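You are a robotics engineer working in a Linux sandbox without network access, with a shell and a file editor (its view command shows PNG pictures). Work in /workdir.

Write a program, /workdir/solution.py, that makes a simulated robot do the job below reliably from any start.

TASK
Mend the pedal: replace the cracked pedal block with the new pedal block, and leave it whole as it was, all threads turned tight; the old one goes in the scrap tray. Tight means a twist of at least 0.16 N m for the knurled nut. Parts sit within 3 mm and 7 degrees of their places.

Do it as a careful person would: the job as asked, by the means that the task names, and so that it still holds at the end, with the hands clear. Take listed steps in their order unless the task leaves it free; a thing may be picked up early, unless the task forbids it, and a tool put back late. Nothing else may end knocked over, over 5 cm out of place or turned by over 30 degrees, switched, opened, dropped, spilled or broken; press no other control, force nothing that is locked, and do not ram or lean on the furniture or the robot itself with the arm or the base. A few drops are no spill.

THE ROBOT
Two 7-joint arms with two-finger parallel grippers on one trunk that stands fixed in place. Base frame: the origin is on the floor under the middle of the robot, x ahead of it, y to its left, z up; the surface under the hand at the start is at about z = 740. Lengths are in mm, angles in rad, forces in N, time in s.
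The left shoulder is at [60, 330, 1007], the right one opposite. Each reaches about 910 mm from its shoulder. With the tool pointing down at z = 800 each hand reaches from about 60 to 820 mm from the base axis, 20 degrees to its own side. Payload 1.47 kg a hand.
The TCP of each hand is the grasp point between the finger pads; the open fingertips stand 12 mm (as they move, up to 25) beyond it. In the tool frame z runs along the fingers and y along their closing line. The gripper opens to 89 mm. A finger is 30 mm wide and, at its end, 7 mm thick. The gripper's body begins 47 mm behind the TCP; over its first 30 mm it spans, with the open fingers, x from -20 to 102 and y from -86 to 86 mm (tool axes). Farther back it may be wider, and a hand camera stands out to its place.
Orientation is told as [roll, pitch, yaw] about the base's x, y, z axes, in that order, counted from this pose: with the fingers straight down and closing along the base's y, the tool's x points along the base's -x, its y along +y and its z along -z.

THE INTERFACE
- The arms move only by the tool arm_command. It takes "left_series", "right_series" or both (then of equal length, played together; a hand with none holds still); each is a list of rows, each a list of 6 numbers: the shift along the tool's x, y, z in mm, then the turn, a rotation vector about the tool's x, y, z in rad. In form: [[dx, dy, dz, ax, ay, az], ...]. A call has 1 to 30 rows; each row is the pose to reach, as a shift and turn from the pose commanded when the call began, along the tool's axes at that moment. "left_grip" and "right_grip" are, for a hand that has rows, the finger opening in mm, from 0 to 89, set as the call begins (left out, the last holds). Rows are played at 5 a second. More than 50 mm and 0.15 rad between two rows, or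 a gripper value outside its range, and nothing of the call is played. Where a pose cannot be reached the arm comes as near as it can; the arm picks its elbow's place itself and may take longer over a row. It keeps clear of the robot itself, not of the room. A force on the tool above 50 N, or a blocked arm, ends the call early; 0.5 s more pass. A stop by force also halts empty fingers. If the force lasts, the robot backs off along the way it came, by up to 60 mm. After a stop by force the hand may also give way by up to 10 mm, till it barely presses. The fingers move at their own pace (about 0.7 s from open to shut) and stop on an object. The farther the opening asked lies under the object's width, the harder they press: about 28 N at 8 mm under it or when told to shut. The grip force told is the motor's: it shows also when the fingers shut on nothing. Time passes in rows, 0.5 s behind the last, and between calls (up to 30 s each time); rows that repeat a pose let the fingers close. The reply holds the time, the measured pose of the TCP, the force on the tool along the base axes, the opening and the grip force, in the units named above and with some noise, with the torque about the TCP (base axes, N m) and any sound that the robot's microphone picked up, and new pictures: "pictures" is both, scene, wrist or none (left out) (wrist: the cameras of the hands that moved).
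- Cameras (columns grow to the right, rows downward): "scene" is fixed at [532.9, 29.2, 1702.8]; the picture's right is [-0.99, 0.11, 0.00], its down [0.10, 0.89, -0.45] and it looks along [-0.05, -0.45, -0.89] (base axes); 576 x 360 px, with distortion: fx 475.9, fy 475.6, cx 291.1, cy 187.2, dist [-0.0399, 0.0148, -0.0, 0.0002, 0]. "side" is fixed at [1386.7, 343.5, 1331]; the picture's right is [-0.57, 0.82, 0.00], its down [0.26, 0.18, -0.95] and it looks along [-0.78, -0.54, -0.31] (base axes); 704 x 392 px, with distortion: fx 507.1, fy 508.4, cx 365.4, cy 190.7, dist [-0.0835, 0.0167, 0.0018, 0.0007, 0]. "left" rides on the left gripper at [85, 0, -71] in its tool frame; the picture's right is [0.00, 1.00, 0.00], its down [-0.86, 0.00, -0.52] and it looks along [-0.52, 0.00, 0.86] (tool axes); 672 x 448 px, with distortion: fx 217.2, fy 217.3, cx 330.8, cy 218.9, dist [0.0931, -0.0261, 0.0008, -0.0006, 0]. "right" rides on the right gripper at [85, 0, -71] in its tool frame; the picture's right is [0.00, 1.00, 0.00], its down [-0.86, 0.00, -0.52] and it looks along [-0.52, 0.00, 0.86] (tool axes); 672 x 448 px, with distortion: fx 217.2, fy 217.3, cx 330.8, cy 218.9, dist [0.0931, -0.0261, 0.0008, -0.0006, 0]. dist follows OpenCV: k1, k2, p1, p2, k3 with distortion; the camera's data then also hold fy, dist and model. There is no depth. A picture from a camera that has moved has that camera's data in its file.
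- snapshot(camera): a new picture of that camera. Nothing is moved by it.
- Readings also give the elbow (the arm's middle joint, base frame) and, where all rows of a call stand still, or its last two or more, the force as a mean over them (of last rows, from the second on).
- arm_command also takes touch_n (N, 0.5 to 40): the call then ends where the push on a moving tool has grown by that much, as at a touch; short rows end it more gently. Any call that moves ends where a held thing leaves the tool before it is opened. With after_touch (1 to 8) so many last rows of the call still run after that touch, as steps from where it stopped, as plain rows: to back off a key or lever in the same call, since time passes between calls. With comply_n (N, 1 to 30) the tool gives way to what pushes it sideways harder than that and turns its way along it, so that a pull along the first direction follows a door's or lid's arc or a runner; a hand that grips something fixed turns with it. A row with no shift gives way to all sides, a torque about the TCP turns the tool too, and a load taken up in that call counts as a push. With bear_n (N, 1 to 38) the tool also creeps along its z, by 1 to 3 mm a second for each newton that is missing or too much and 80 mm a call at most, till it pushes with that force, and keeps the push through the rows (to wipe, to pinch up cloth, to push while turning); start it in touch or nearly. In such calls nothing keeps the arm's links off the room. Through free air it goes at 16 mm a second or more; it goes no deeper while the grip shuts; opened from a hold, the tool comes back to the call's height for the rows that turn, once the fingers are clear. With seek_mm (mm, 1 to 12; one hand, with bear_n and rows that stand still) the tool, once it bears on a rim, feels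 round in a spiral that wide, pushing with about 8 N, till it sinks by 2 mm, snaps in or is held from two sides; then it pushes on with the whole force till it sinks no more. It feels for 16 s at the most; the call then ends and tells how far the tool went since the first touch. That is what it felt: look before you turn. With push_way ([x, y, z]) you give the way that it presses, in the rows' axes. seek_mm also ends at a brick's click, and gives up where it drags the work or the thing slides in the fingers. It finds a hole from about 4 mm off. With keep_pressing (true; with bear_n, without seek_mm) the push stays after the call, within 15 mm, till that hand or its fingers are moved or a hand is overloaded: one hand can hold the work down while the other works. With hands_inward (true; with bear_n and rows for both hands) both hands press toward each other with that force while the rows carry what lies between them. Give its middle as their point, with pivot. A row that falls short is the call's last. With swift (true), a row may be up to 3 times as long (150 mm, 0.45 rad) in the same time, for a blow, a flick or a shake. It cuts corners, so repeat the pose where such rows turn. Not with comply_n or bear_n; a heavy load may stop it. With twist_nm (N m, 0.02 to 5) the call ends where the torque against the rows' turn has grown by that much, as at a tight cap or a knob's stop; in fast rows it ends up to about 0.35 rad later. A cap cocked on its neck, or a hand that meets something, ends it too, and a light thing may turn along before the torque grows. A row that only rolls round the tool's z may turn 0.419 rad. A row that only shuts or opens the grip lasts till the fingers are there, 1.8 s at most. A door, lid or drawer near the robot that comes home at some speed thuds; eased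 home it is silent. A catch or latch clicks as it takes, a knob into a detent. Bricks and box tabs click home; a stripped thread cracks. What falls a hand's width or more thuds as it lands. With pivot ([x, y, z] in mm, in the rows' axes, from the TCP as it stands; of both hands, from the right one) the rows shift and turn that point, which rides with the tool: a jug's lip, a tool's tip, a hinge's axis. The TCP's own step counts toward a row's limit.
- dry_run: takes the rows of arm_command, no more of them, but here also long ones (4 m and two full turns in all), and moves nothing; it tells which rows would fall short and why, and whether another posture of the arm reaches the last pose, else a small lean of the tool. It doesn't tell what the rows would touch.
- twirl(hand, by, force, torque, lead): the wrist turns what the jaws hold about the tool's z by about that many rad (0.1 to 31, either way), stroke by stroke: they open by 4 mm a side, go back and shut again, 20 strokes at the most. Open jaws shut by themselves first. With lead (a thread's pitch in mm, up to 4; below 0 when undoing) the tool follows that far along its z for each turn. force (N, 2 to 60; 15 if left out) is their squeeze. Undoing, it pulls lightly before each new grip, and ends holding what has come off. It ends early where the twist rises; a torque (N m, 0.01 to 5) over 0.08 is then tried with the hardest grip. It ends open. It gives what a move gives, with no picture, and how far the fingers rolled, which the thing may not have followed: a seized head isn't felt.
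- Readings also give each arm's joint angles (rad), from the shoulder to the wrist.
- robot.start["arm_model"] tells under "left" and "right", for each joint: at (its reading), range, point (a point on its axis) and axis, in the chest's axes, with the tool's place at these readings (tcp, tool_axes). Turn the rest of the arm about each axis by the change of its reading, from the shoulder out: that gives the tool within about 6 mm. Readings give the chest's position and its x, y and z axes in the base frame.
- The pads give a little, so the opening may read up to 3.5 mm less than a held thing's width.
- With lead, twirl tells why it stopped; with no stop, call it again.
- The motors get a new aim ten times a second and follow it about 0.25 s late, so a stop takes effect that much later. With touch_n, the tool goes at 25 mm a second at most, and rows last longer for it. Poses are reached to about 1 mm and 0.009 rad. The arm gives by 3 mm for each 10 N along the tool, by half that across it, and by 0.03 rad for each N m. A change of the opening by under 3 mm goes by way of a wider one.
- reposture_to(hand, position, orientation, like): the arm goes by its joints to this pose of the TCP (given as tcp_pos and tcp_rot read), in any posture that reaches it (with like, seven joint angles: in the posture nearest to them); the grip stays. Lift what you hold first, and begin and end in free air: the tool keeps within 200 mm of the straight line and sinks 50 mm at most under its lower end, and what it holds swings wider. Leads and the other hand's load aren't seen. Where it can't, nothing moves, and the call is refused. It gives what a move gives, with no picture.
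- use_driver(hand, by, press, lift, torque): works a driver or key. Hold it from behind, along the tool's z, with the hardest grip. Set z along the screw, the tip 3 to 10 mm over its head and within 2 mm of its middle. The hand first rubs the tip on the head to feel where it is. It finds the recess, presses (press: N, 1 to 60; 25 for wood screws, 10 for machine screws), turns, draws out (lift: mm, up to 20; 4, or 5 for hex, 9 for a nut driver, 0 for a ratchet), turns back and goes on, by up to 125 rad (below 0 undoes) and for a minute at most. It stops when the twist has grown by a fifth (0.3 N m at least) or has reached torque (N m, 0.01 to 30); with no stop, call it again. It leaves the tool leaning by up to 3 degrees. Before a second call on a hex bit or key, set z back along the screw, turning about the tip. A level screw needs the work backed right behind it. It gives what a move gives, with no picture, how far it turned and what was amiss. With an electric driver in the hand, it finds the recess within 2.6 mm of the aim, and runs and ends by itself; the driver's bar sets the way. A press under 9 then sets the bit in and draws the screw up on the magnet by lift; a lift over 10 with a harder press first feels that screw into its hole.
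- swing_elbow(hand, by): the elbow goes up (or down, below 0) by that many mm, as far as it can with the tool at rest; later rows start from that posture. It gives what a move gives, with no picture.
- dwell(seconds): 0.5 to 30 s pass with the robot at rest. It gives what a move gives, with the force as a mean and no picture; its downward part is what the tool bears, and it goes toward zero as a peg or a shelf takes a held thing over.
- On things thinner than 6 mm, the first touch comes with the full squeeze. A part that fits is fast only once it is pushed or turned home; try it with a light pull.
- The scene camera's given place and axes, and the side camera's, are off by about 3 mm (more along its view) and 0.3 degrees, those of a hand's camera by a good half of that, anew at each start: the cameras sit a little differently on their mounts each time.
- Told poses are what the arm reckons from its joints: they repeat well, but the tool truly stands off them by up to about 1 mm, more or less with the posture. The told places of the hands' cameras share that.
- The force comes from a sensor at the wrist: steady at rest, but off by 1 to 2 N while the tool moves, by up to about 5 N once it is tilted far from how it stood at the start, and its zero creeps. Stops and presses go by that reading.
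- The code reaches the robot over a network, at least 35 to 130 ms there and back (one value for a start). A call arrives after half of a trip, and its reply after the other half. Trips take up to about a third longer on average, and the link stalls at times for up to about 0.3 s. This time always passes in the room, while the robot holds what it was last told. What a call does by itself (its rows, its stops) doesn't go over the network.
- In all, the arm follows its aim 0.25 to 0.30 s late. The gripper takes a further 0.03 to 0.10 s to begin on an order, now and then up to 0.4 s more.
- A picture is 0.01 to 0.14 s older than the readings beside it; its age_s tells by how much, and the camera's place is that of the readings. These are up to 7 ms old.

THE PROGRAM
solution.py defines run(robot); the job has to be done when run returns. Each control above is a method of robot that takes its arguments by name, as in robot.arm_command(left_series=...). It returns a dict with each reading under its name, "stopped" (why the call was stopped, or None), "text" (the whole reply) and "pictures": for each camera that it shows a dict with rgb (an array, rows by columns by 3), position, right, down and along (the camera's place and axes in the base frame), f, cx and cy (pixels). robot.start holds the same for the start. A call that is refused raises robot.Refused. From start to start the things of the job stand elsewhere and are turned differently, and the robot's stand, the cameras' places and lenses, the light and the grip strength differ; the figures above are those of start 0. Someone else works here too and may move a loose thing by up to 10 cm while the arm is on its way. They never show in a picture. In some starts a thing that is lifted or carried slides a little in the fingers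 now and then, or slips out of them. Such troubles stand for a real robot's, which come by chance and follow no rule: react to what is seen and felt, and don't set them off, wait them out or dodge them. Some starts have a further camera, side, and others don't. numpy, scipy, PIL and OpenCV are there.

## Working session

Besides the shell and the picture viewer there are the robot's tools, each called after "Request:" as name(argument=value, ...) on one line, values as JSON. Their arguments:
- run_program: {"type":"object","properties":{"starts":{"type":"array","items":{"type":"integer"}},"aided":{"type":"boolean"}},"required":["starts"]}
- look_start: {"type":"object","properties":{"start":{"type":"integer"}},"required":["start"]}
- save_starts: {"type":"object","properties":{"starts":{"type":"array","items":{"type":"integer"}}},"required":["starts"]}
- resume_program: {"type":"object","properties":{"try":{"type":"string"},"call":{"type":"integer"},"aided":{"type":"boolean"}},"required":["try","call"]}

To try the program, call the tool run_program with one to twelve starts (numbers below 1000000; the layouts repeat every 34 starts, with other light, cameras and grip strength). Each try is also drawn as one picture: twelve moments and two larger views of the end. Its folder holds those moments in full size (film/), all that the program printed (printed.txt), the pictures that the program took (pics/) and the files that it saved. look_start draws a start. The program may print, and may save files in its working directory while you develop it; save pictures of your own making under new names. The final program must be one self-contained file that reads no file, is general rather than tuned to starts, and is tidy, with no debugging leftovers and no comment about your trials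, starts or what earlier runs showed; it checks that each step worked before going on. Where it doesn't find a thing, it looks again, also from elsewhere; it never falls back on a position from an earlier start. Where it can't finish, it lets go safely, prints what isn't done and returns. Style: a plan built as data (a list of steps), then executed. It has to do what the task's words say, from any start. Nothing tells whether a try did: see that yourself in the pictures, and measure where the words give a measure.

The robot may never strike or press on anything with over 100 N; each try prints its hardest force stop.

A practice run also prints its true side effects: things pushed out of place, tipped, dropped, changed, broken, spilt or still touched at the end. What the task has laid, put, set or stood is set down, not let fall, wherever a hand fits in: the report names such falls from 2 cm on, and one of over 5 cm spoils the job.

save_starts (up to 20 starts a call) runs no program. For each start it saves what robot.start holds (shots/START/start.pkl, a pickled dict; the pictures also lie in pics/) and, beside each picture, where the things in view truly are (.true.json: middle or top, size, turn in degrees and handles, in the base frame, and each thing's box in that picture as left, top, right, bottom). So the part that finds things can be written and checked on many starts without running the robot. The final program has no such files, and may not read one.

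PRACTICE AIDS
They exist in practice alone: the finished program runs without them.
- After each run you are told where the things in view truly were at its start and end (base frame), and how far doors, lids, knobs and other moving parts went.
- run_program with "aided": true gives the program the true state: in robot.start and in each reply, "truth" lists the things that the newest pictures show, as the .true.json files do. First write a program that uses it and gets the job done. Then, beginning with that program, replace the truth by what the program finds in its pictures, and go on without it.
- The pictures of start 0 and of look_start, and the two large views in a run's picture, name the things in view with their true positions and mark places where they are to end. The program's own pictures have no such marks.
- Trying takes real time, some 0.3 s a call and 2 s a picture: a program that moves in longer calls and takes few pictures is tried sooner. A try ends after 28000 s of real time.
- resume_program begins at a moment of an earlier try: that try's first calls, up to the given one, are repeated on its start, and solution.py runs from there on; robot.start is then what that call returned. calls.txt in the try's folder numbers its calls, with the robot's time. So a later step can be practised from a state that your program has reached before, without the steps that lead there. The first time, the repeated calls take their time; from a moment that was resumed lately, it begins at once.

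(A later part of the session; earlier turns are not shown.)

View /tmp/v.png

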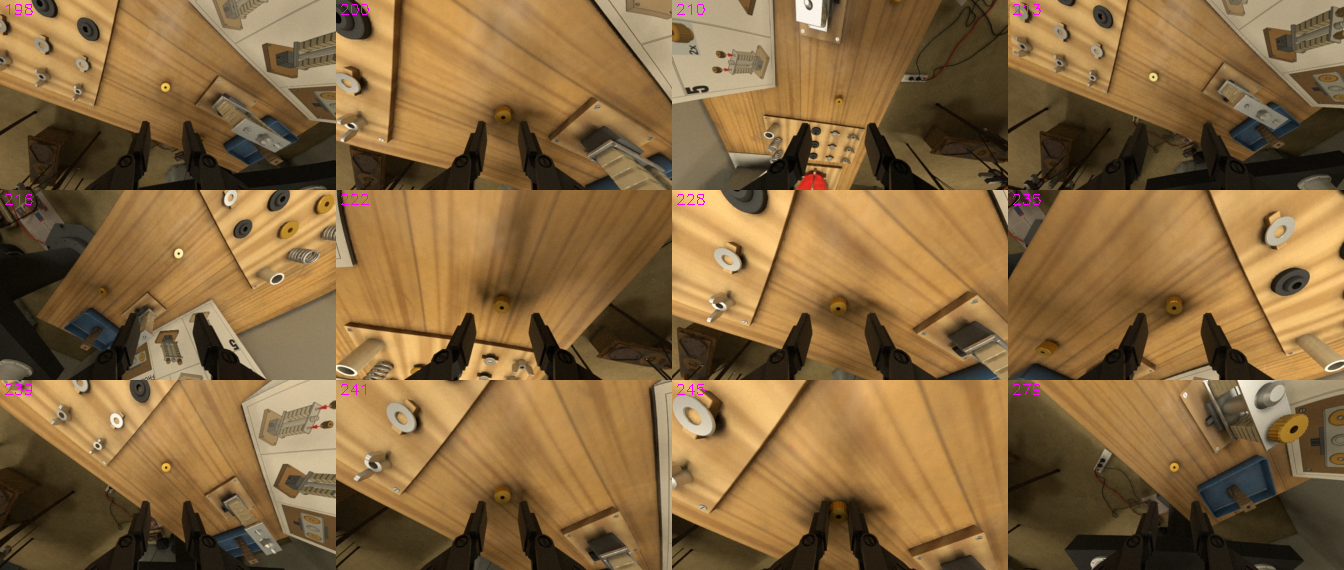

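```bash
cd /workdir; ls; ls runs | tail -15; cat runs/027_start257/printed.txt; ls runs/027_start257/pics | tail -30
```

```text
__pycache__
build.sh
dev
final_v23.py
final_v26.py
final_v27.py
pics
runs
shots
solution.py
src
src_v12
src_v15
src_v22
src_v23
src_v24
src_v26
start0
026_start247
026_start248
026_start249
027_start250
027_start251
027_start252
027_start253
027_start254
027_start255
027_start256
027_start257
027_start258
027_start259
027_start260
027_start261
take off the end plate: the end plate has left the fingers
take off the end plate: the arm was stopped: stopped in row 4 (left hand): the force on the tool changed by as much as was asked; the commanded pose now lies on the row's line, as far along as the tool got
take off the end plate: the arm was stopped: stopped in row 4 (left hand): the force on the tool changed by as much as was asked; the commanded pose now lies on the row's line, as far along as the tool got
take off the end plate: the arm was stopped: stopped in row 4 (left hand): the force on the tool changed by as much as was asked; the commanded pose now lies on the row's line, as far along as the tool got
take off the end plate: the arm was stopped: stopped in row 4 (left hand): the force on the tool changed by as much as was asked; the commanded pose now lies on the row's line, as far along as the tool got
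take off the end plate: the fingers missed the end plate
Not done: take off the end plate; take off the cracked block; put the cracked block in the scrap tray; put on the new block; put on the end plate; screw on the second nut; screw on the first nut; tighten the first nut; tighten the second nut; check the pedal; lift the hand clear
000_left.json
000_left.png
000_right.json
000_right.png
000_scene.json
000_scene.png
000_side.json
000_side.png
005_left.json
005_left.png
008_left.json
008_left.png
012_left.json
012_left.png
015_left.json
015_left.png
060_left.json
060_left.png
102_left.json
102_left.png
```

```bash
cd /workdir; cat src/p4_job.py
```

```text
# ---------------------------------------------------------------- the job

class Job:
    """What is known of the bench, and the skills that the plan's steps are made of."""

    def __init__(self, robot):
        self.robot = robot
        self.arms = [Arm(robot, side) for side in ("left", "right")]
        self.centre = self.angle = self.table = self.tray = None
        self.views, self.guesses = [], 0
        self.parts = {part.name: part for part in (
            Part("first nut", NUT, brassy, 0.85), Part("second nut", NUT, brassy, 0.85),
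            Part("end plate", PLATE, steely, 0.95), Part("cracked block", BLOCK, dingy, 0.55),
            Part("new block", BLOCK, creamy, 0.85))}

    # ---- what stands where

    @property
    def load(self):
        return next((part for part in self.parts.values() if part.place == "hand"), None)

    def level(self, point, height):
        """The point at a height over the table."""
        return at_height(point, self.centre[2] + height)

    def seat(self, name):
        """Where a part's underside belongs on the pedal."""
        side, height = {"first nut": (1, NUT_SEAT), "second nut": (-1, NUT_SEAT), "end plate": (0, PLATE_SEAT),
                        "cracked block": (-1, BLOCK_SEAT), "new block": (-1, BLOCK_SEAT)}[name]
        return self.level(self.centre + side * ROD_OFFSET * heading(self.angle), height)

    def floors(self):
        """The pedal's base and the tray's bottom as boxes: middle, turn, half sizes and the height of the top."""
        base = [(self.centre, self.angle, (66, 46), self.centre[2] + 12)]
        return base + ([(*self.tray, TRAY_HALF, self.centre[2] + TRAY_FLOOR)] if self.tray else [])

    def things(self, but=None):
        """Boxes round the pedal, its clamp and the parts that stand about."""
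        tall = NUT_TOP if self.parts["end plate"].place == "pedal" else STUD_TOP
        pedal = [(self.centre, self.angle, half, self.centre[2] + top)
                 for half, top in (((30, 34), 52), ((50, 15), tall))]
        return pedal + [(part.foot, part.turn, part.kind.half, part.top[2]) for part in self.parts.values()
                        if part.place in ("table", "tray") and part is not but]

    def obstacles(self, but=None):
        boxes = self.floors() + self.things(but)
        if self.tray:
            middle, turn = self.tray
            for across, (reach, run) in enumerate((TRAY_HALF, TRAY_HALF[::-1])):
                normal = turn + across * np.pi / 2
                boxes += [(middle + side * reach * heading(normal), normal, (7, run + 7), self.centre[2] + TRAY_RIM)
                          for side in (-1, 1)]
        return boxes

    def floor_under(self, point):
        tops = [box[3] for box in self.floors() if prism_gap(at_height(point, 0)[None], *box)[0] < 0]
        return max(tops, default=self.centre[2])

    def room(self, points):
        """The radius of free table round the places under these points."""
        gaps = [prism_gap(points, centre, turn, half, np.inf) for centre, turn, half, _ in self.obstacles()]
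        return np.minimum.reduce([self.table.bare(points), *gaps])

    def clearance(self, points, but=None, floor=0.0):
        """How far points that lie over the table, or over a higher floor, keep from all that rises above it."""
        if points[:, 2].min() < max(self.centre[2], floor) + 1:
            return 0.0
        gaps = [prism_gap(points, *box).min() for box in self.obstacles(but) if box[3] > floor]
        return min(*gaps, self.table.leaflet_gap(points).min())

    def look(self):
        """Takes a picture and notes the places of the loose things that it shows; returns those parts."""
        view = self.arm.look()
        self.note_tray(view)
        return view, self.note_parts(view)

    def note_tray(self, view):
        middle, turn, share = see_tray(view, self.centre, 330)
        moved = self.tray is None or apart(middle, self.tray[0]) > 25
        if share > 0.8 or (moved and share > 0.4):
            self.tray = middle, turn

    def has_footing(self, point):
        """Whether a part could stand on the table there; the pedal and the leaflet's drawings look much like parts."""
        foot = self.level(point, 0)[None]
        return min(self.table.leaflet_gap(foot)[0], prism_gap(foot, *self.floors()[0])[0]) > 3

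    def note_parts(self, view):
        seen = []
        for kind in (NUT, PLATE, BLOCK):
            parts = [part for part in self.parts.values() if part.kind is kind and part.place in ("table", "unseen")
                     and part.name != "cracked block"]
            if not parts:
                continue
            height = kind.holes[0][2]
            found = [find for find in kind.see(view, self.level(view.origin, height), 300) if self.has_footing(find[0])]
            pairs = sorted((apart(point, part.foot) + 150 * (part.place == "unseen") * max(1.5 - score, 0), k, n)
                           for k, (point, _, score) in enumerate(found) for n, part in enumerate(parts))
            taken = set()
            for _, k, n in pairs:
                part, (point, turn, score) = parts[n], found[k]
                distance = apart(point, part.foot)
                expected = part.place == "table" and distance < 5
                if k in taken or part in seen or score < kind.sure * (0.55 if expected else 1):
                    continue
                if part.place == "unseen" or distance < 130:
                    turn = part.turn + wrap(turn - part.turn, 2 * np.pi / kind.turns) * (kind is not NUT)
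                    part.put("table", self.level(point, 0), turned(UP, turn))
                    taken.add(k)
                    seen.append(part)
        return seen

    # ---- moving about

    def go(self, position, rotation, **options):
        if not self.arm.move(position, rotation, **options):
            self.check_load()
            raise Setback(f"the arm was stopped: {self.arm.stopped}")

    def travel_height(self):
        load, hang = self.load, FINGER_TIP
        if load:
            postures = self.arm.rotation, FINGERS_DOWN, load.setting_axes
            hang = max(hang, *(-(load.points @ axes[2]).min() for axes in postures))
        return self.centre[2] + NUT_TOP + 18 + hang

    def rise(self):
        arm, height = self.arm, self.travel_height()
        if arm.position[2] < height - 8:
            self.go(at_height(arm.aim, height), arm.aim_rotation, step=20)

    def travel(self, point, rotation, grip=None, height=0.0):
        """Rises, and goes to hover over a point; on the way the fingers point down."""
        arm = self.arm
        self.rise()
        goal = at_height(point, max(self.travel_height(), self.centre[2] + height))
        swept = hand_points(arm.width)
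        while goal[2] < self.centre[2] + 260 and min(
                self.table.leaflet_gap(at_height(place, goal[2]) + swept @ pointing_down(yaw).T).min()
                for place in (goal, arm.position) for yaw in np.arange(8) * np.pi / 4) < 10:
            goal[2] += 20
        if goal[2] > arm.position[2] + 15 and apart(goal, arm.position) > 5:
            self.go(at_height(arm.aim, goal[2]), arm.aim_rotation)
        if is_leaned(arm.rotation):
            self.go(arm.aim, pointing_down(yaw_of(arm.rotation)))
        if not arm.sweep(goal, pointing_down(yaw_of(rotation)) if is_leaned(rotation) else rotation, grip):
            self.check_load()
            raise Setback(f"the arm was stopped: {arm.stopped}")
        if is_leaned(rotation):
            self.go(goal, rotation)
        self.check_load()
        if not arm.is_at(*arm.within_reach(goal, rotation), 15):
            self.table.rule_out(point)
            raise Setback("the hand doesn't get to its place")

    def lower(self, position, rotation, guarded=25.0):
        """Goes down to a pose, the last stretch feeling its way."""
        self.go(at_height(position, min(self.arm.aim[2], position[2] + guarded)), rotation, step=11)
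        if guarded:
            self.go(position, rotation, step=5, touch_n=6)

    def feel_down(self, position, rotation, step=1.5, force=3.0):
        """Goes on down toward a pose; tells whether something was met."""
        met = not self.arm.move(position, rotation, step=step, touch_n=force)
        self.check_load()
        return met

    def handiest(self, point, yaw, turns, toward=0.0):
        """Of the yaws that are alike to a part, the one that brings the wrist nearest to an angle."""
        return min(yaw + np.arange(turns) * 2 * np.pi / turns,
                   key=lambda choice: abs(wrap(choice - self.arm.easy_yaw(point)) - toward))

    def lookouts(self, middle, spread):
        """A place and three more round it to look from, all in reach and before the leaflet."""
        shoulder, bearing, places = self.arm.shoulder, self.arm.bearing, []
        for point in (middle, *(middle + spread * heading(bearing(middle) + turn) for turn in (1.7, -1.7, np.pi))):
            point = self.level(shoulder + np.clip(apart(point, shoulder), 280, 660) * heading(bearing(point)), 0)
            places.append(point - max(30 - self.table.leaflet_gap(point[None])[0], 0) * self.table.to_leaflet)
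        return places

    def new_guess(self):
        """A place to begin a search from: the pedal's at first, then ever other ones round it."""
        self.guesses += 1
        return self.centre + 100 * (self.guesses > 1) * heading(2.4 * self.guesses)

    def hover_to_see(self, point, height=220.0):
        yaw = self.arm.easy_yaw(point)
        self.travel(point + 40 * heading(yaw), pointing_down(yaw), height=height)
        return self.look()

    # ---- holding things

    def has_hold(self, width):
        return -3.0 < self.arm.width - width < 2.0

    def check_load(self):
        part, arm = self.load, self.arm
        if part and not self.has_hold(part.width):
            seat = self.seat(part.name)
            if apart(arm.position, seat) < 6 and part.release is None:
                part.put("pedal", seat, turned(UP, self.angle))
            else:
                part.put("lost", self.level(arm.position, 0), STANDING)
            raise Setback(f"the {part.name} has left the fingers")

    def shut_on(self, part, width, leeway=0.0):
        """Shuts the fingers; they must stop at the width, or within a share of it."""
        self.arm.grip(0)
        if not self.has_hold(width) and abs(self.arm.width - width) > leeway * width:
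            self.arm.grip(min(max(width, self.arm.width) + 14, 89))
            part.put("lost", self.level(part.middle, 0), STANDING)
            raise Setback(f"the fingers missed the {part.name}")

    def take_hold(self, part):
        """Grips a standing part and notes how it sits between the fingers, which have centred it."""
        arm = self.arm
        self.shut_on(part, part.kind.width)
        if part.place == "table":
            view, kind = arm.look(), part.kind
            found = [find_bore(view, part.foot + part.axes @ hole, kind.hole_radius, 5) for hole in kind.holes]
            if min(contrast for _, contrast in found) > 0.25:
                holes_seen = np.array([point for point, _ in found])
                part.foot = at_height(holes_seen.mean(0), part.foot[2])
                if len(found) == 2:
                    part.axes = turned(UP, np.arctan2(*(holes_seen[1] - holes_seen[0])[1::-1]))
        if part.kind is BLOCK:
            yaw = yaw_of(arm.rotation)
            part.axes = turned(UP, yaw + np.round((part.turn - yaw) / (np.pi / 2)) * np.pi / 2)
        part.hold((part.foot - arm.position) @ arm.rotation * [1, 0, 1], arm.rotation.T @ part.axes, part.kind.width)

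    def pose_for(self, part, place, yaw):
        """The tool's pose, at a yaw, that has the held part resting on a place."""
        rotation = turned(UP, yaw - yaw_of(part.setting_axes)) @ part.setting_axes
        lowest = min((part.points @ rotation[2]).min(), (hand_points(part.width + 14) @ rotation[2]).min() - 2)
        return place - at_height(rotation @ part.middle, lowest), rotation

    def yaw_to_fit(self, part):
        """The tool's yaw that has the held part in line with the pedal."""
        return self.handiest(self.seat(part.name), self.angle + yaw_of(part.axes.T) * (part.kind is PLATE), 2)

    def let_go(self, part, place, spare=13):
        arm = self.arm
        part.put(place, arm.position + arm.rotation @ part.foot, arm.rotation @ part.axes)
        if place == "table":
            part.put("table" if part.release is None else "lost", self.level(part.foot, 0), turned(UP, part.turn))
        arm.grip(part.width + spare)
        self.go(arm.aim + (part.kind.depth + 8) * UP, arm.aim_rotation, step=10)

    def grip_pose(self, part, yaw, lean=0.0, depth=None):
        rotation = pointing_down(yaw, lean)
        depth = (depth or part.kind.depth) - 10 * abs(np.sin(lean))
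        return part.top - depth * UP - FINGER_TIP * rotation[:, 2], rotation

    def best_grip(self, part):
        """The grip in reach that best keeps clear of the other things; leaned or shallow only where needed."""
        kind, choices = part.kind, []
        hand = hand_points(kind.width + 14)
        depths = (kind.depth, 20, 12) if kind is BLOCK else (kind.depth,)
        for yaw in part.turn + np.pi / 2 * (kind is PLATE) + np.arange(kind.turns) * 2 * np.pi / kind.turns:
            twist = wrap(yaw - self.arm.easy_yaw(part.foot))
            for lean, depth in product((0, -0.15, 0.15, -0.3, 0.3, -0.45, 0.45), depths):
                position, rotation = self.grip_pose(part, yaw, lean, depth)
                if abs(twist) < 2.5 and self.arm.slack(position, rotation) > 6:
                    gap = self.clearance(position + hand @ rotation.T, part)
                    awkward = 45 + 60 * abs(lean) + kind.depth - depth if lean or depth < kind.depth else 0
                    if gap > 3:
                        choices.append((400 / min(gap, 40) + 5 * twist ** 2 + awkward, yaw, lean, depth))
        if not choices:
            part.place = "fallen"
            raise Setback(f"the {part.name} stands where the hand can't take it as usual")
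        return min(choices)[1:]

    def search(self, part):
        """Looks for a standing part where it was last, then from places all round."""
        for point in self.lookouts(part.foot, 110):
            if part in self.hover_to_see(point)[1]:
                return
            part.place = "unseen"
        part.place = "lost"
        raise Setback(f"the {part.name} isn't seen standing anywhere")

    def pick_up(self, part):
        """Takes a part from the table; tells whether it is held straight and deep.

        A part that doesn't show on the way down, but does at the same place from elsewhere, is taken at that place.
        """
        opening, confirmed = part.kind.width + 14, False
        for _ in range(4):
            yaw, lean, depth = self.best_grip(part)
            planned = part.foot.copy()
< truncated lines 294-566 >
...rt(bores @ heading(self.angle))]))
        if len(sightings) < 2:
            raise Setback("the nuts don't show from two sides")
        floor = self.touch_cap() - CAP_TOP
        if abs(floor - self.centre[2]) > 6:
            raise Setback("the pedal's cap isn't felt where it should be")
        middle, self.angle, arm.mount_error, misfit = fit_pedal(sightings, self.centre, self.angle, floor + NUT_TOP)
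        self.centre = at_height(middle, floor)
        if misfit > 2.5:
            raise Setback("the views of the pedal disagree")
        for view in self.views:
            view.correct(arm.mount_error)

    def find_cracked_block(self):
        """Turns the pedal's direction so that it points away from the darker block."""
        along = heading(self.angle)
        across = np.cross(UP, along)
        view = max(self.views[1:], key=lambda choice: abs((choice.origin - self.centre) @ across))
        face = self.level(self.centre + 12 * np.sign((view.origin - self.centre) @ across) * across, 85)
        patch = grid(face, 7, 1, np.column_stack([along, 3 * UP]))
        ahead, behind = (np.median(view.sample(patch + side * ROD_OFFSET * along)[..., LIGHT]) for side in (1, -1))
        if abs(ahead - behind) < 0.15:
            raise Setback("neither block looks cracked")
        self.angle += np.pi * (ahead < behind)
        for name in ("first nut", "second nut", "end plate", "cracked block"):
            self.parts[name].put("pedal", self.seat(name), turned(UP, self.angle))
            self.parts[name].turned_in = THREAD

    def survey_table(self):
        """Maps the bare table, and finds the new block and the tray."""
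        self.table = TableMap(self.views, self.centre)
        block = self.parts["new block"]
        block.put("unseen", self.new_guess(), STANDING)
        for view in self.views[::-1]:
            self.note_tray(view)
            self.note_parts(view)
        if block.place == "unseen":
            self.search(block)
        for lookout in self.lookouts(self.centre, 140)[1:]:
            if not self.tray:
                self.hover_to_see(lookout, 280)
        if not self.tray:
            raise Setback("the scrap tray is nowhere to be seen")

    # ---- steps: the nuts

    def over_nut(self, nut, tips):
        """The tool's position over a nut's stud with the fingertips at a height."""
        return self.level(self.seat(nut.name), tips + FINGER_TIP)

    def reach_round_nut(self, nut, offset):
        """Brings the open fingers down round a seated nut, across the pedal but for offset, clear of the cap."""
        rotation = pointing_down(self.handiest(self.seat(nut.name), self.angle, 2) + offset)
        position = self.over_nut(nut, NUT_TOP - 11.5)
        self.travel(position, rotation, 31)
        self.lower(position, rotation, 20)

    def stroke(self, nut, sense, grip, rewind=True, **options):
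        """Rolls the open fingers back, just above the cap, then turns the nut through the wrist's range."""
        arm = self.arm
        if rewind:
            position, _ = arm.within_reach(self.over_nut(nut, CAP_TOP + 2 - 0.4 * sense), pointing_down(0))
            centred = arm.row_to(position, arm.aim_rotation)
            if not arm.roll(-sense * WRIST_RANGE - arm.twist, before=[STILL, centred], grip=30):
                raise Setback(f"the fingers caught: {arm.stopped}")
        twist = arm.twist
        arm.roll(sense * WRIST_RANGE - twist, 0.41 if rewind else 0.3, 1.0, [STILL], grip=grip, **options)
        if arm.width < NUT.width - 3:
            self.check_load()
            raise Setback(f"the {nut.name} isn't between the fingers")
        nut.turned_in -= arm.twist - twist
        return abs(arm.twist - twist)

    def comes_away(self, lift):
        """Pulls lightly at the held nut; tells whether it follows."""
        arm = self.arm
        return arm.move(arm.aim + lift * UP, arm.aim_rotation, step=1.5, touch_n=3.5) and self.has_hold(NUT.width)

    def unscrew(self, nut):
        """Ends with the nut in the hand, above its stud."""
        arm = self.arm
        self.reach_round_nut(nut, -0.6)
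        self.shut_on(nut, NUT.width)
        arm.roll(1.2, step=0.2)
        while nut.turned_in > -THREAD:
            self.stroke(nut, 1, 12)
            hold = arm.position
            if nut.turned_in < 8 and self.comes_away(9):
                nut.turned_in = 0.0
                return nut.hold([0, 0, hold[2] - self.centre[2] - STUD_TOP + 1.5], FINGERS_DOWN, NUT.width)
        raise Setback(f"the {nut.name} doesn't come off")

    def take_off_nut(self, name):
        nut = self.parts[name]
        if nut.place == "pedal":
            self.unscrew(nut)
        self.put_by(nut)

    def start_thread(self, nut):
        """Sets the held nut on its stud and turns it till a light pull doesn't lift it."""
        arm, seat = self.arm, self.seat(nut.name)
        yaw = arm.easy_yaw(seat) + 2.0
        self.bring_over_seat(nut, yaw)
        if not self.feel_down(*self.pose_for(nut, self.level(seat, NUT_SEAT + 1), yaw), 1.2):
            raise Setback(f"the {nut.name} doesn't meet its stud")
        arm.move(arm.aim - UP, arm.aim_rotation, hold=1)
        self.stroke(nut, -1, None, rewind=False, twist_nm=0.12)
        if self.comes_away(5):
            nut.turned_in = 0.0
            raise Setback(f"the {nut.name}'s thread hasn't caught")
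        self.check_load()
        nut.put("pedal", seat, STANDING)

    def put_on_nut(self, name):
        nut, arm = self.parts[name], self.arm
        if nut.place == "pedal" and nut.turned_in < 3:
            self.unscrew(nut)
        if nut.place == "pedal":
            self.reach_round_nut(nut, 0.0)
            self.shut_on(nut, NUT.width)
        else:
            self.fetch(nut)
            self.start_thread(nut)
        stops = 0
        for _ in range(18):
            angle = self.stroke(nut, -1, 18, twist_nm=0.07)
            stops = stops + 1 if arm.stopped else 0
            if stops > 1 and angle < 1.3:
                break
        arm.grip(31)
        if not 0.6 * THREAD < nut.turned_in < 2 * THREAD:
            nut.turned_in = 0.0
            raise Setback(f"the {name} doesn't come down on the plate")

    def tighten(self, name):
        """Turns the nut till the twist is reached twice; fingers that slip before that are asked for less and less."""
        nut, stops = self.parts[name], 0
        for torque in TIGHTENING:
            self.reach_round_nut(nut, 0.65)
            self.arm.twirl(1.3, torque)
            stops += "rose to the torque" in str(self.arm.stopped)
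            self.arm.grip(32)
            if stops == 2:
                break
        if not stops:
            raise Setback(f"the {name} doesn't get tight")

    # ---- steps: the plate and the blocks

    def lift_off(self, part):
        """Grips a part that sits on the pedal's rods, and draws it off them."""
        yaw = self.handiest(part.foot, self.angle + np.pi / 2 * (part.kind is PLATE), 2)
        position, rotation = self.grip_pose(part, yaw)
        self.travel(position, rotation, part.kind.width + 11)
        self.lower(position, rotation, part.kind.depth + 14)
        self.take_hold(part)
        self.draw_off(part, position, rotation)

    def draw_off(self, part, position, rotation):
        """Lifts the held part gently off the rods, straight up from the tool's pose at its seat, or puts it back."""
        arm, seat = self.arm, self.seat(part.name)
        above = position + (self.level(seat, STUD_TOP + 6) - seat)
        if not arm.move(above, rotation, step=4, touch_n=10) or not self.has_hold(part.width):
            self.feel_down(position, rotation, 4.0, 6.0)
            part.put("pedal", seat, turned(UP, self.angle))
            arm.grip(part.width + 11)
            raise Setback(f"the {part.name} doesn't come off the rods")

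    def take_off_plate(self, name):
        plate = self.parts[name]
        if plate.place == "pedal":
            self.lift_off(plate)
        self.put_by(plate)

    def take_off_block(self, name):
        if self.parts[name].place == "pedal":
            self.lift_off(self.parts[name])

    def scrap(self, name):
        block = self.parts[name]
        self.take_off_block(name)
        if block.place != "hand":
            self.find_fallen(block)
            self.take_fallen(block, BLOCK.rests[:1] if block.axes[2, 2] > 0.9 else BLOCK.rests[1:])
        self.set_down(block, *self.bring_over_tray(block), "tray")
        self.rise()
        view, _ = self.look()
        if apart(self.tray[0], block.middle) > 40 or blueness(view.sample(circle(block.middle, 6))).mean() > 0.5:
            block.place = "lost"
            raise Setback(f"the {name} isn't seen in the tray")

    def bring_over_tray(self, part):
        """Follows the tray till the held part is close over its middle; gives that place and the tool's yaw."""
        arm, hand = self.arm, hand_points(38)

        def cost(twist):
            position, rotation = self.pose_for(part, middle, arm.easy_yaw(middle) + twist)
            gap = self.clearance(position + hand @ rotation.T, floor=middle[2])
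            return 600 / np.clip(gap, 0.1, 40) + 3 * twist ** 2

        for leeway in (12, 12, 18, 25):
            middle = self.level(self.tray[0], TRAY_FLOOR)
            yaw = arm.easy_yaw(middle) + min(np.arange(-2.0, 2.1, 0.25), key=cost)
            position, rotation = self.pose_for(part, middle, yaw)
            self.travel(position, rotation)
            self.look()
            if apart(self.tray[0], middle) < leeway:
                self.lower(position + 55 * UP, rotation, 0)
                self.look()
            if apart(self.tray[0], middle) < leeway:
                return middle, yaw
        raise Setback("the scrap tray doesn't keep its place")

    def slide_on(self, part):
        """Threads the held part onto the rods and lowers it to its seat, feeling round wherever it catches.

        A part that has slid in the fingers meets its seat early: a low stop counts if feeling round leads no deeper.
        """
        arm, seat = self.arm, self.seat(part.name)
        yaw = self.yaw_to_fit(part)
        position, rotation = self.pose_for(part, seat, yaw)
        self.bring_over_seat(part, yaw)
        line, rods, caught = position, self.centre[2] + STUD_TOP - seat[2], np.inf
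        for goal, step, force in [(rods - 7, 1.5, 3.0), (10, 3.5, 5.0), (10, 3.5, 7.0)] + [(-7, 1.5, 5.0)] * 3:
            target = at_height(line, position[2] + goal)
            if arm.position[2] > target[2] + 2 and self.feel_down(target, rotation, step, force):
                to_go = arm.position[2] - position[2]
                if to_go > rods + 8:
                    part.foot = part.foot + [0, 0, to_go - rods]
                    raise Setback(f"the {part.name} has slid in the fingers")
                if to_go < 4 or caught - 2 < to_go < part.kind.depth - 3:
                    self.let_go(part, "pedal", 11)
                    return part.put("pedal", seat, turned(UP, self.angle))
                arm.command([STILL] * 2, bear_n=6, seek_mm=5)
                line, caught = arm.aim, to_go
                self.check_load()
        self.go(at_height(position, arm.aim[2]), rotation, step=2)
        self.draw_off(part, position, rotation)
        raise Setback(f"the {part.name} doesn't go down on the rods")

    def put_on(self, name):
        part = self.parts[name]
        if part.place == "pedal":
            self.lift_off(part)
        else:
            self.fetch(part)
        self.slide_on(part)
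        if part.kind is PLATE and abs(self.touch_cap() - self.centre[2] - CAP_TOP) > 2.5:
            raise Setback("the end plate doesn't lie on the blocks")

    # ---- steps: finishing

    def check_pedal(self):
        for yaw in (self.angle + np.pi / 2, self.angle):
            self.travel(self.centre, pointing_down(self.handiest(self.centre, yaw, 2)), 60, 210)
            bores = see_pedal(self.arm.look(), self.level(self.centre, NUT_TOP), 60)
            if bores is not None and apart(bores.mean(0), self.centre) < 2:
                return
        raise Setback("the nuts don't sit as they did")

    def withdraw(self):
        """Lifts the hand high over the pedal and back toward the shoulder."""
        point = self.centre - 40 * heading(self.arm.bearing(self.centre))
        self.travel(point, pointing_down(self.arm.easy_yaw(point)), height=320)

    def leave_safely(self):
        """Puts down what the hand holds, and lifts the hand clear."""
        if self.load:
            self.set_aside(self.load)
        elif self.table:
            self.arm.grip(max(self.arm.width, 31))
        if self.table:
            self.rise()


# ---------------------------------------------------------------- the plan

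@dataclass(frozen=True)
class Step:
    """A step of the plan; the later ones can't be done without a vital one."""
    what: str
    skill: object
    arguments: tuple = ()
    vital: bool = True


PLAN = [
    Step("find the pedal", Job.find_pedal),
    Step("measure the pedal", Job.measure_pedal),
    Step("tell which block is cracked", Job.find_cracked_block),
    Step("find the new block, the tray and room on the table", Job.survey_table),
    Step("take off the first nut", Job.take_off_nut, ("first nut",)),
    Step("take off the second nut", Job.take_off_nut, ("second nut",)),
    Step("take off the end plate", Job.take_off_plate, ("end plate",)),
    Step("take off the cracked block", Job.take_off_block, ("cracked block",)),
    Step("put the cracked block in the scrap tray", Job.scrap, ("cracked block",), vital=False),
    Step("put on the new block", Job.put_on, ("new block",)),
    Step("put on the end plate", Job.put_on, ("end plate",)),
    Step("screw on the second nut", Job.put_on_nut, ("second nut",)),
    Step("screw on the first nut", Job.put_on_nut, ("first nut",)),
    Step("tighten the first nut", Job.tighten, ("first nut",), vital=False),
    Step("tighten the second nut", Job.tighten, ("second nut",), vital=False),
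    Step("check the pedal", Job.check_pedal, vital=False),
    Step("lift the hand clear", Job.withdraw),
]
LET_GO = Step("let go safely", Job.leave_safely)
ATTEMPTS = 6


def attempt(job, step):
    """Runs a step until it has worked; tells whether it has."""
    for _ in range(ATTEMPTS):
        try:
            step.skill(job, *step.arguments)
            return True
        except (Setback, job.robot.Refused) as trouble:
            print(f"{step.what}: {trouble}")
    return False


def run(robot):
    job, undone = Job(robot), []
    for number, step in enumerate(PLAN):
        if not attempt(job, step):
            attempt(job, LET_GO)
            undone += PLAN[number:] if step.vital else [step]
            if step.vital:
                break
    if undone:
        print("Not done:", "; ".join(step.what for step in undone))
    else:
        print("The pedal is mended, and the cracked block is in the scrap tray.")
```

```bash
cd /workdir; sed -n 290,570p src/p4_job.py
```

```text
        opening, confirmed = part.kind.width + 14, False
        for _ in range(4):
            yaw, lean, depth = self.best_grip(part)
            planned = part.foot.copy()
            position, rotation = self.grip_pose(part, yaw, lean, depth)
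            self.travel(position, rotation, opening)
            for hover in (None, depth + 25):
                if hover:
                    self.lower(position + hover * UP, rotation, 0)
                turn = part.turn
                if part not in self.look()[1] and not confirmed:
                    part.place = "unseen"
                    self.put_by(part)
                    confirmed = apart(part.foot, planned) < 5
                    break
                if apart(part.foot, planned) > 8 or abs(part.turn - turn) > 0.2:
                    break
                yaw += part.turn - turn
                position, rotation = self.grip_pose(part, yaw, lean, depth)
            else:
                self.lower(position, rotation, depth + 25)
                self.take_hold(part)
                self.go(position + 20 * UP, rotation, step=7)
                return not lean and depth == part.kind.depth
        raise Setback(f"the {part.name} doesn't keep its place")

    def free_spot(self, part):
        """A bare place near the pedal, and the tool's yaw, to put the held part down and take it again.

        A part that will still lie goes crosswise to the arm, where the hand can lean either way to stand it up.
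        A nut, which rolls when it falls, keeps back from the table's open edge.
        """
        arm, choices = self.arm, []
        spots = grid(self.centre, 240, 12).reshape(-1, 3)
        spots = spots[np.linalg.norm(spots - self.centre, axis=1) < 240 - part.kind.half[0]]
        room = self.room(spots)
        reach = np.array([arm.slack(at_height(spot, self.travel_height()), pointing_down(0)) for spot in spots])
        toward_edge = np.maximum((self.centre - spots) @ self.table.to_leaflet - 15, 0)
        costs = (0.15 * np.linalg.norm(spots - self.centre, axis=1) + 2 * np.maximum(part.kind.half[0] + 40 - room, 0)
                 + np.maximum(20 - reach, 0) + 0.8 * toward_edge * (part.kind is NUT))
        hand, grip_height = hand_points(part.width + 14), part.kind.height - part.kind.depth + FINGER_TIP
        will_stand = (part.setting_axes @ part.axes)[2, 2] > 0.3
        for k in sorted(np.flatnonzero(room > part.kind.half[1] + 14), key=costs.take):
            for twist in np.arange(-1.5, 1.6, 0.5) if will_stand else (-1.5, 1.5):
                yaw = arm.easy_yaw(spots[k]) + twist
                position, rotation = self.pose_for(part, spots[k], yaw)
                margin = self.room(position + part.points @ rotation.T).min()
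                if margin > 10 and arm.slack(position, rotation) > 6:
                    setting = position + hand @ rotation.T
                    taking = spots[k] + grip_height * UP + hand @ pointing_down(yaw).T
                    gap = min(self.clearance(setting), self.clearance(taking))
                    over_unknown = np.sum((self.table.bare(setting) == 0) & (setting[:, 2] < spots[k][2] + 50))
                    if gap > 8:
                        choices.append((costs[k] + 600 / min(gap, 40) + 300 / min(margin, 30) + 3 * twist ** 2
                                        + 1.5 * over_unknown, k, yaw))
            if len(choices) > 120:
                break
        if not choices:
            raise Setback(f"there is no room for the {part.name}")
        _, k, yaw = min(choices)
        return spots[k], yaw

    def set_down(self, part, spot, yaw, place):
        position, rotation = self.pose_for(part, spot, yaw)
        self.lower(position + (part.kind.depth + 6) * UP, rotation, 0)
        if not self.feel_down(position - 8 * UP, rotation, 2.5):
            self.table.rule_out(spot)
            raise Setback(f"nothing is felt under the {part.name}")
        self.let_go(part, place)

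    def set_aside(self, part):
        spot, yaw = self.free_spot(part)
        self.travel(*self.pose_for(part, spot, yaw))
        self.look()
        if self.room(spot[None])[0] < part.kind.half[1] + 8:
            raise Setback(f"the place for the {part.name} is no longer free")
        self.set_down(part, spot, yaw, "table")

    def put_by(self, part):
        """Ends with the part standing on the table, wherever and however it is now."""
        for _ in range(5):
            if part.place == "hand":
                self.set_aside(part)
            if part.place == "unseen":
                self.search(part)
            if part.place == "lost":
                self.find_fallen(part)
            if part.place == "table":
                return
            self.take_fallen(part, part.kind.rests)
        raise Setback(f"the {part.name} doesn't stay standing")

    def fetch(self, part):
        """Ends with the part straight in the hand, after taking a new grip at a free place if need be."""
        for _ in range(3):
            self.put_by(part)
            if self.pick_up(part):
                return
        raise Setback(f"the {part.name} can't be gripped straight")

    # ---- parts that have fallen

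    def look_round(self, point, lowest):
        """Views of a point from three sides, from as little above a height as the things round it allow."""
        views, hand = [], hand_points(60)
        for twist in (-1.9, 0.0, 1.9):
            rotation = pointing_down(self.arm.easy_yaw(point) + twist)
            self.travel(point, rotation, 60, lowest)
            for height in np.arange(lowest, self.arm.position[2] - self.centre[2] - 15, 15):
                if self.clearance(self.level(point, height) + hand @ rotation.T) > 15:
                    self.lower(self.level(point, height), rotation)
                    break
            views.append(self.arm.look())
        return views

    def silhouettes(self, views, part):
        known = [self.level(middle, 0) + cuboid(*half, top - self.centre[2]) @ turned(UP, turn).T
                 for middle, turn, half, top in self.things(part)]
        return Silhouettes(views, part, known)

    def could_hold(self, points, last):
        """Whether a fallen part could lie there, in reach: where the table was bare, at the pedal or in the tray."""
        near = [prism_gap(points, *box) < 45 for box in self.floors() + [(last, 0.0, (20, 20), last[2])]]
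        reach = np.linalg.norm((points - self.arm.shoulder)[:, :2], axis=1)
        open_to_hand = (reach > 180) & (reach < 800) & (self.table.leaflet_gap(points) > 5)
        bare = [self.table.bare(points - back * self.table.to_leaflet) > 0 for back in (0, 16)]
        return np.any(bare + near, axis=0) & open_to_hand

    def find_fallen(self, part):
        """Looks for a part that may lie in any way: first from high up, then closely at the likeliest places."""
        last, tried = self.level(part.foot, 0), []
        for lookout in self.lookouts(last, 180):
            far = self.silhouettes(self.look_round(lookout, 220), part)
            spots = [last, *far.spots(lookout, lambda points: self.could_hold(points, last))]
            fits = [far.fit(spot, self.floor_under) for spot in spots]
            for score, foot, axes in sorted(fits, key=lambda fit: -fit[0]):
                guess = replace(part, foot=foot, axes=axes)
                untried = all(apart(guess.middle, place) > 25 for place in tried)
                if score > 0.75 * part.sure and untried and self.could_hold(guess.middle[None], last)[0]:
                    tried.append(guess.middle)
                    if self.confirm_fallen(part, guess):
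                        return
        part.put("unseen", self.new_guess(), STANDING)
        raise Setback(f"the {part.name} is nowhere to be seen")

    def confirm_fallen(self, part, guess):
        """Looks closely and notes the part's pose, if it is there. Only a low view tells a nut's ends apart."""
        table = self.centre[2]
        views = self.look_round(guess.middle, guess.points[:, 2].max() - table + 48)
        score, foot, axes = self.silhouettes(views, part).fit(guess.middle, self.floor_under)
        if score > part.sure:
            part.put("fallen", foot, axes)
            certain = part.kind is not NUT or min(view.origin[2] for view in views) < table + 165
            if certain and axes[2, 2] > 0.99 and foot[2] < table + 3:
                part.put("table", self.level(foot, 0), turned(UP, part.turn))
        return score > part.sure

    def grips_on(self, part):
        """The grips on a fallen part that keep clear of other things: cost, pose, opening, and the part as held."""
        floor = self.floor_under(part.middle)
        flattest = min(abs(part.axes[2] @ line) for _, line, _ in part.kind.holds)
        openings = ((16, 0.0), (9, 0.0), (16, -0.22), (16, 0.22))
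        for pose, (own_point, own_line, width), side, (spare, skew) in product(
                part.alike_poses(), part.kind.holds, (-1, 1), openings):
            point, line = pose.foot + pose.axes @ own_point, pose.axes @ own_line
            yaw = np.arctan2(line[1], line[0]) + side * np.pi / 2 + skew
            twist = wrap(yaw - self.arm.easy_yaw(point))
            if abs(line[2]) > flattest + 0.1 or abs(twist) > 2.85:
                continue
            squared = turned(heading(yaw), side * np.arcsin(line[2])) @ turned(UP, skew) @ pose.axes
            for lean, shift in product(np.arange(-6, 7) * 0.09, (0, -9, 9)):
                rotation = pointing_down(yaw, lean)
                tips = point + shift * rotation[:, 0]
                depth = min(8.0, (tips[2] - floor - 2 - 15 * abs(np.sin(lean))) / np.cos(lean))
                depth = min(depth, 4.0) if own_point[2] > 0.95 * part.kind.height else depth
                position = tips + (depth - FINGER_TIP) * rotation[:, 2]
                if depth < 4 or self.arm.slack(position, rotation) < 6:
                    continue
                gap = self.clearance(position + hand_points(width + spare) @ rotation.T, part, floor)
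                if gap > 1.2:
                    held = replace(part)
                    held.hold((point - squared @ own_point - position) @ rotation, rotation.T @ squared, width)
                    awkward = 3 * twist ** 2 + 20 * abs(lean) + 5 * abs(shift) + 150 * abs(skew) + 500 / spare
                    insecure = 100 / depth + width + 0.3 * np.linalg.norm(point - part.middle)
                    yield 400 / min(gap, 30) + awkward + insecure, (position, rotation), width + spare, held

    def best_way_to_take(self, part, rests):
        """The grip on a fallen part that lets it be set down at the best of these tilts."""
        best = np.inf, None
        for cost, pose, opening, held in sorted(self.grips_on(part), key=lambda grip: grip[0]):
            if cost < best[0]:
                more, held.release = release_for(held, pose[1], rests)
                if cost + more < best[0]:
                    best = cost + more, (pose, opening, held)
        return best

    def take_fallen(self, part, rests):
        _, way = self.best_way_to_take(part, rests)
        over = part.points[:, 2].max() - self.floor_under(part.middle) + 8
        part.place = "lost"
        if way is None:
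            raise Setback(f"the hand has no way to the {part.name}")
        (position, rotation), opening, held = way
        self.travel(position, rotation, opening)
        self.lower(position + over * UP, rotation, 0)
        if self.feel_down(position, rotation, 2.5, 5.0) and self.arm.position[2] > position[2] + 3:
            raise Setback(f"the fingers don't get down round the {part.name}")
        self.shut_on(part, held.width, 0.45)
        part.hold(held.foot, held.axes, self.arm.width, held.release)
        self.go(position + 20 * UP, rotation, step=7)

    # ---- at the pedal

    def bring_over_seat(self, part, yaw):
        """Holds the part so high over the rods that it clears them even if it has slid in the fingers."""
        pose = self.pose_for(part, self.level(self.seat(part.name), STUD_TOP + part.kind.depth), yaw)
        self.travel(*pose)
        self.lower(*pose, 0)

    def touch_cap(self):
        """The height of the end plate's cap, as the fingertips feel it."""
        rotation = pointing_down(self.handiest(self.centre, self.angle, 2))
        cap = self.level(self.centre, CAP_TOP + FINGER_TIP)
        self.travel(cap, rotation, 10)
        self.lower(cap + 14 * UP, rotation, 0)
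        self.feel_down(cap + 5 * UP, rotation, 4.0) or self.feel_down(cap - 8 * UP, rotation, 1.0)
        felt = self.arm.position[2] - FINGER_TIP if self.arm.stopped else -np.inf
        self.rise()
        return felt

    # ---- steps: finding things

    def use(self, arm):
        """Works with this arm from here on, with the other one out of its way."""
        for other in self.arms:
            if other is not arm:
                other.move(at_height(other.shoulder + [220, 0, 0], TABLE + 420), other.rotation)
                arm.reading = other.reading
        self.arm = arm

    def find_pedal(self):
        views = [View(picture, name in ("left", "right")) for name, picture in self.robot.start["pictures"].items()]
        for lookout in ((450, 400), (450, -400), (550, 50), None):
            for centre, _, _ in pedal_candidates(views, np.array([450, 0, 0]), 750, 2.5):
                arm = min(self.arms, key=lambda choice: apart(choice.shoulder, centre))
                if 250 < apart(arm.shoulder, centre) < 760:
                    view = self.look_from_above(arm, centre)
                    bores = see_pedal(view, at_height(centre, TABLE + NUT_TOP), 110)
                    if bores is not None:
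                        self.centre = at_height(bores.mean(0), TABLE)
                        self.angle = np.arctan2(*(bores[1] - bores[0])[1::-1])
                        self.views = [view]
                        self.table = TableMap(self.views, self.centre)
                        return
            if lookout:
                arm = min(self.arms, key=lambda choice: apart(choice.shoulder, lookout))
                views = [self.look_from_above(arm, lookout, 380),
                         View(self.robot.snapshot(camera="scene")["pictures"]["scene"])]
        raise Setback("the pedal is nowhere to be seen")

    def look_from_above(self, arm, point, height=300):
        self.use(arm)
        if not arm.sweep(at_height(point, TABLE + height), pointing_down(arm.easy_yaw(point))):
            raise Setback(f"the arm was stopped: {arm.stopped}")
        return arm.look()

    def measure_pedal(self):
        """Sees the pedal from three sides, new ones each time, which shows how the camera sits; feels its height."""
        arm, sightings = self.arm, []
        first = self.angle + 0.15 * (len(self.views) - 1) - arm.easy_yaw(self.centre)
        for twist in sorted(sorted(wrap(first + np.arange(4) * np.pi / 2), key=abs)[:3]):
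            self.travel(self.centre, pointing_down(arm.easy_yaw(self.centre) + twist), 60, NUT_TOP + 52)
            view = arm.look()
            self.views.append(view)
            bores = see_pedal(view, self.level(self.centre, NUT_TOP), 60)
            if bores is not None:
                sightings.append((view, bores[np.argsort(bores @ heading(self.angle))]))
        if len(sightings) < 2:
            raise Setback("the nuts don't show from two sides")
        floor = self.touch_cap() - CAP_TOP
        if abs(floor - self.centre[2]) > 6:
```

```bash
cd /workdir; tail -n +100 runs/027_start257/calls.txt | cut -c1-330
```

```text
100 214.3 s arm_command
101 215.1 s arm_command
102 216.3 s arm_command
103 217.1 s arm_command
104 217.9 s arm_command
105 218.7 s arm_command
106 220.0 s arm_command
107 220.8 s arm_command
108 221.6 s arm_command
109 222.4 s arm_command
110 224.0 s arm_command
111 225.2 s arm_command
112 226.2 s arm_command
113 226.9 s arm_command
114 227.9 s arm_command
```

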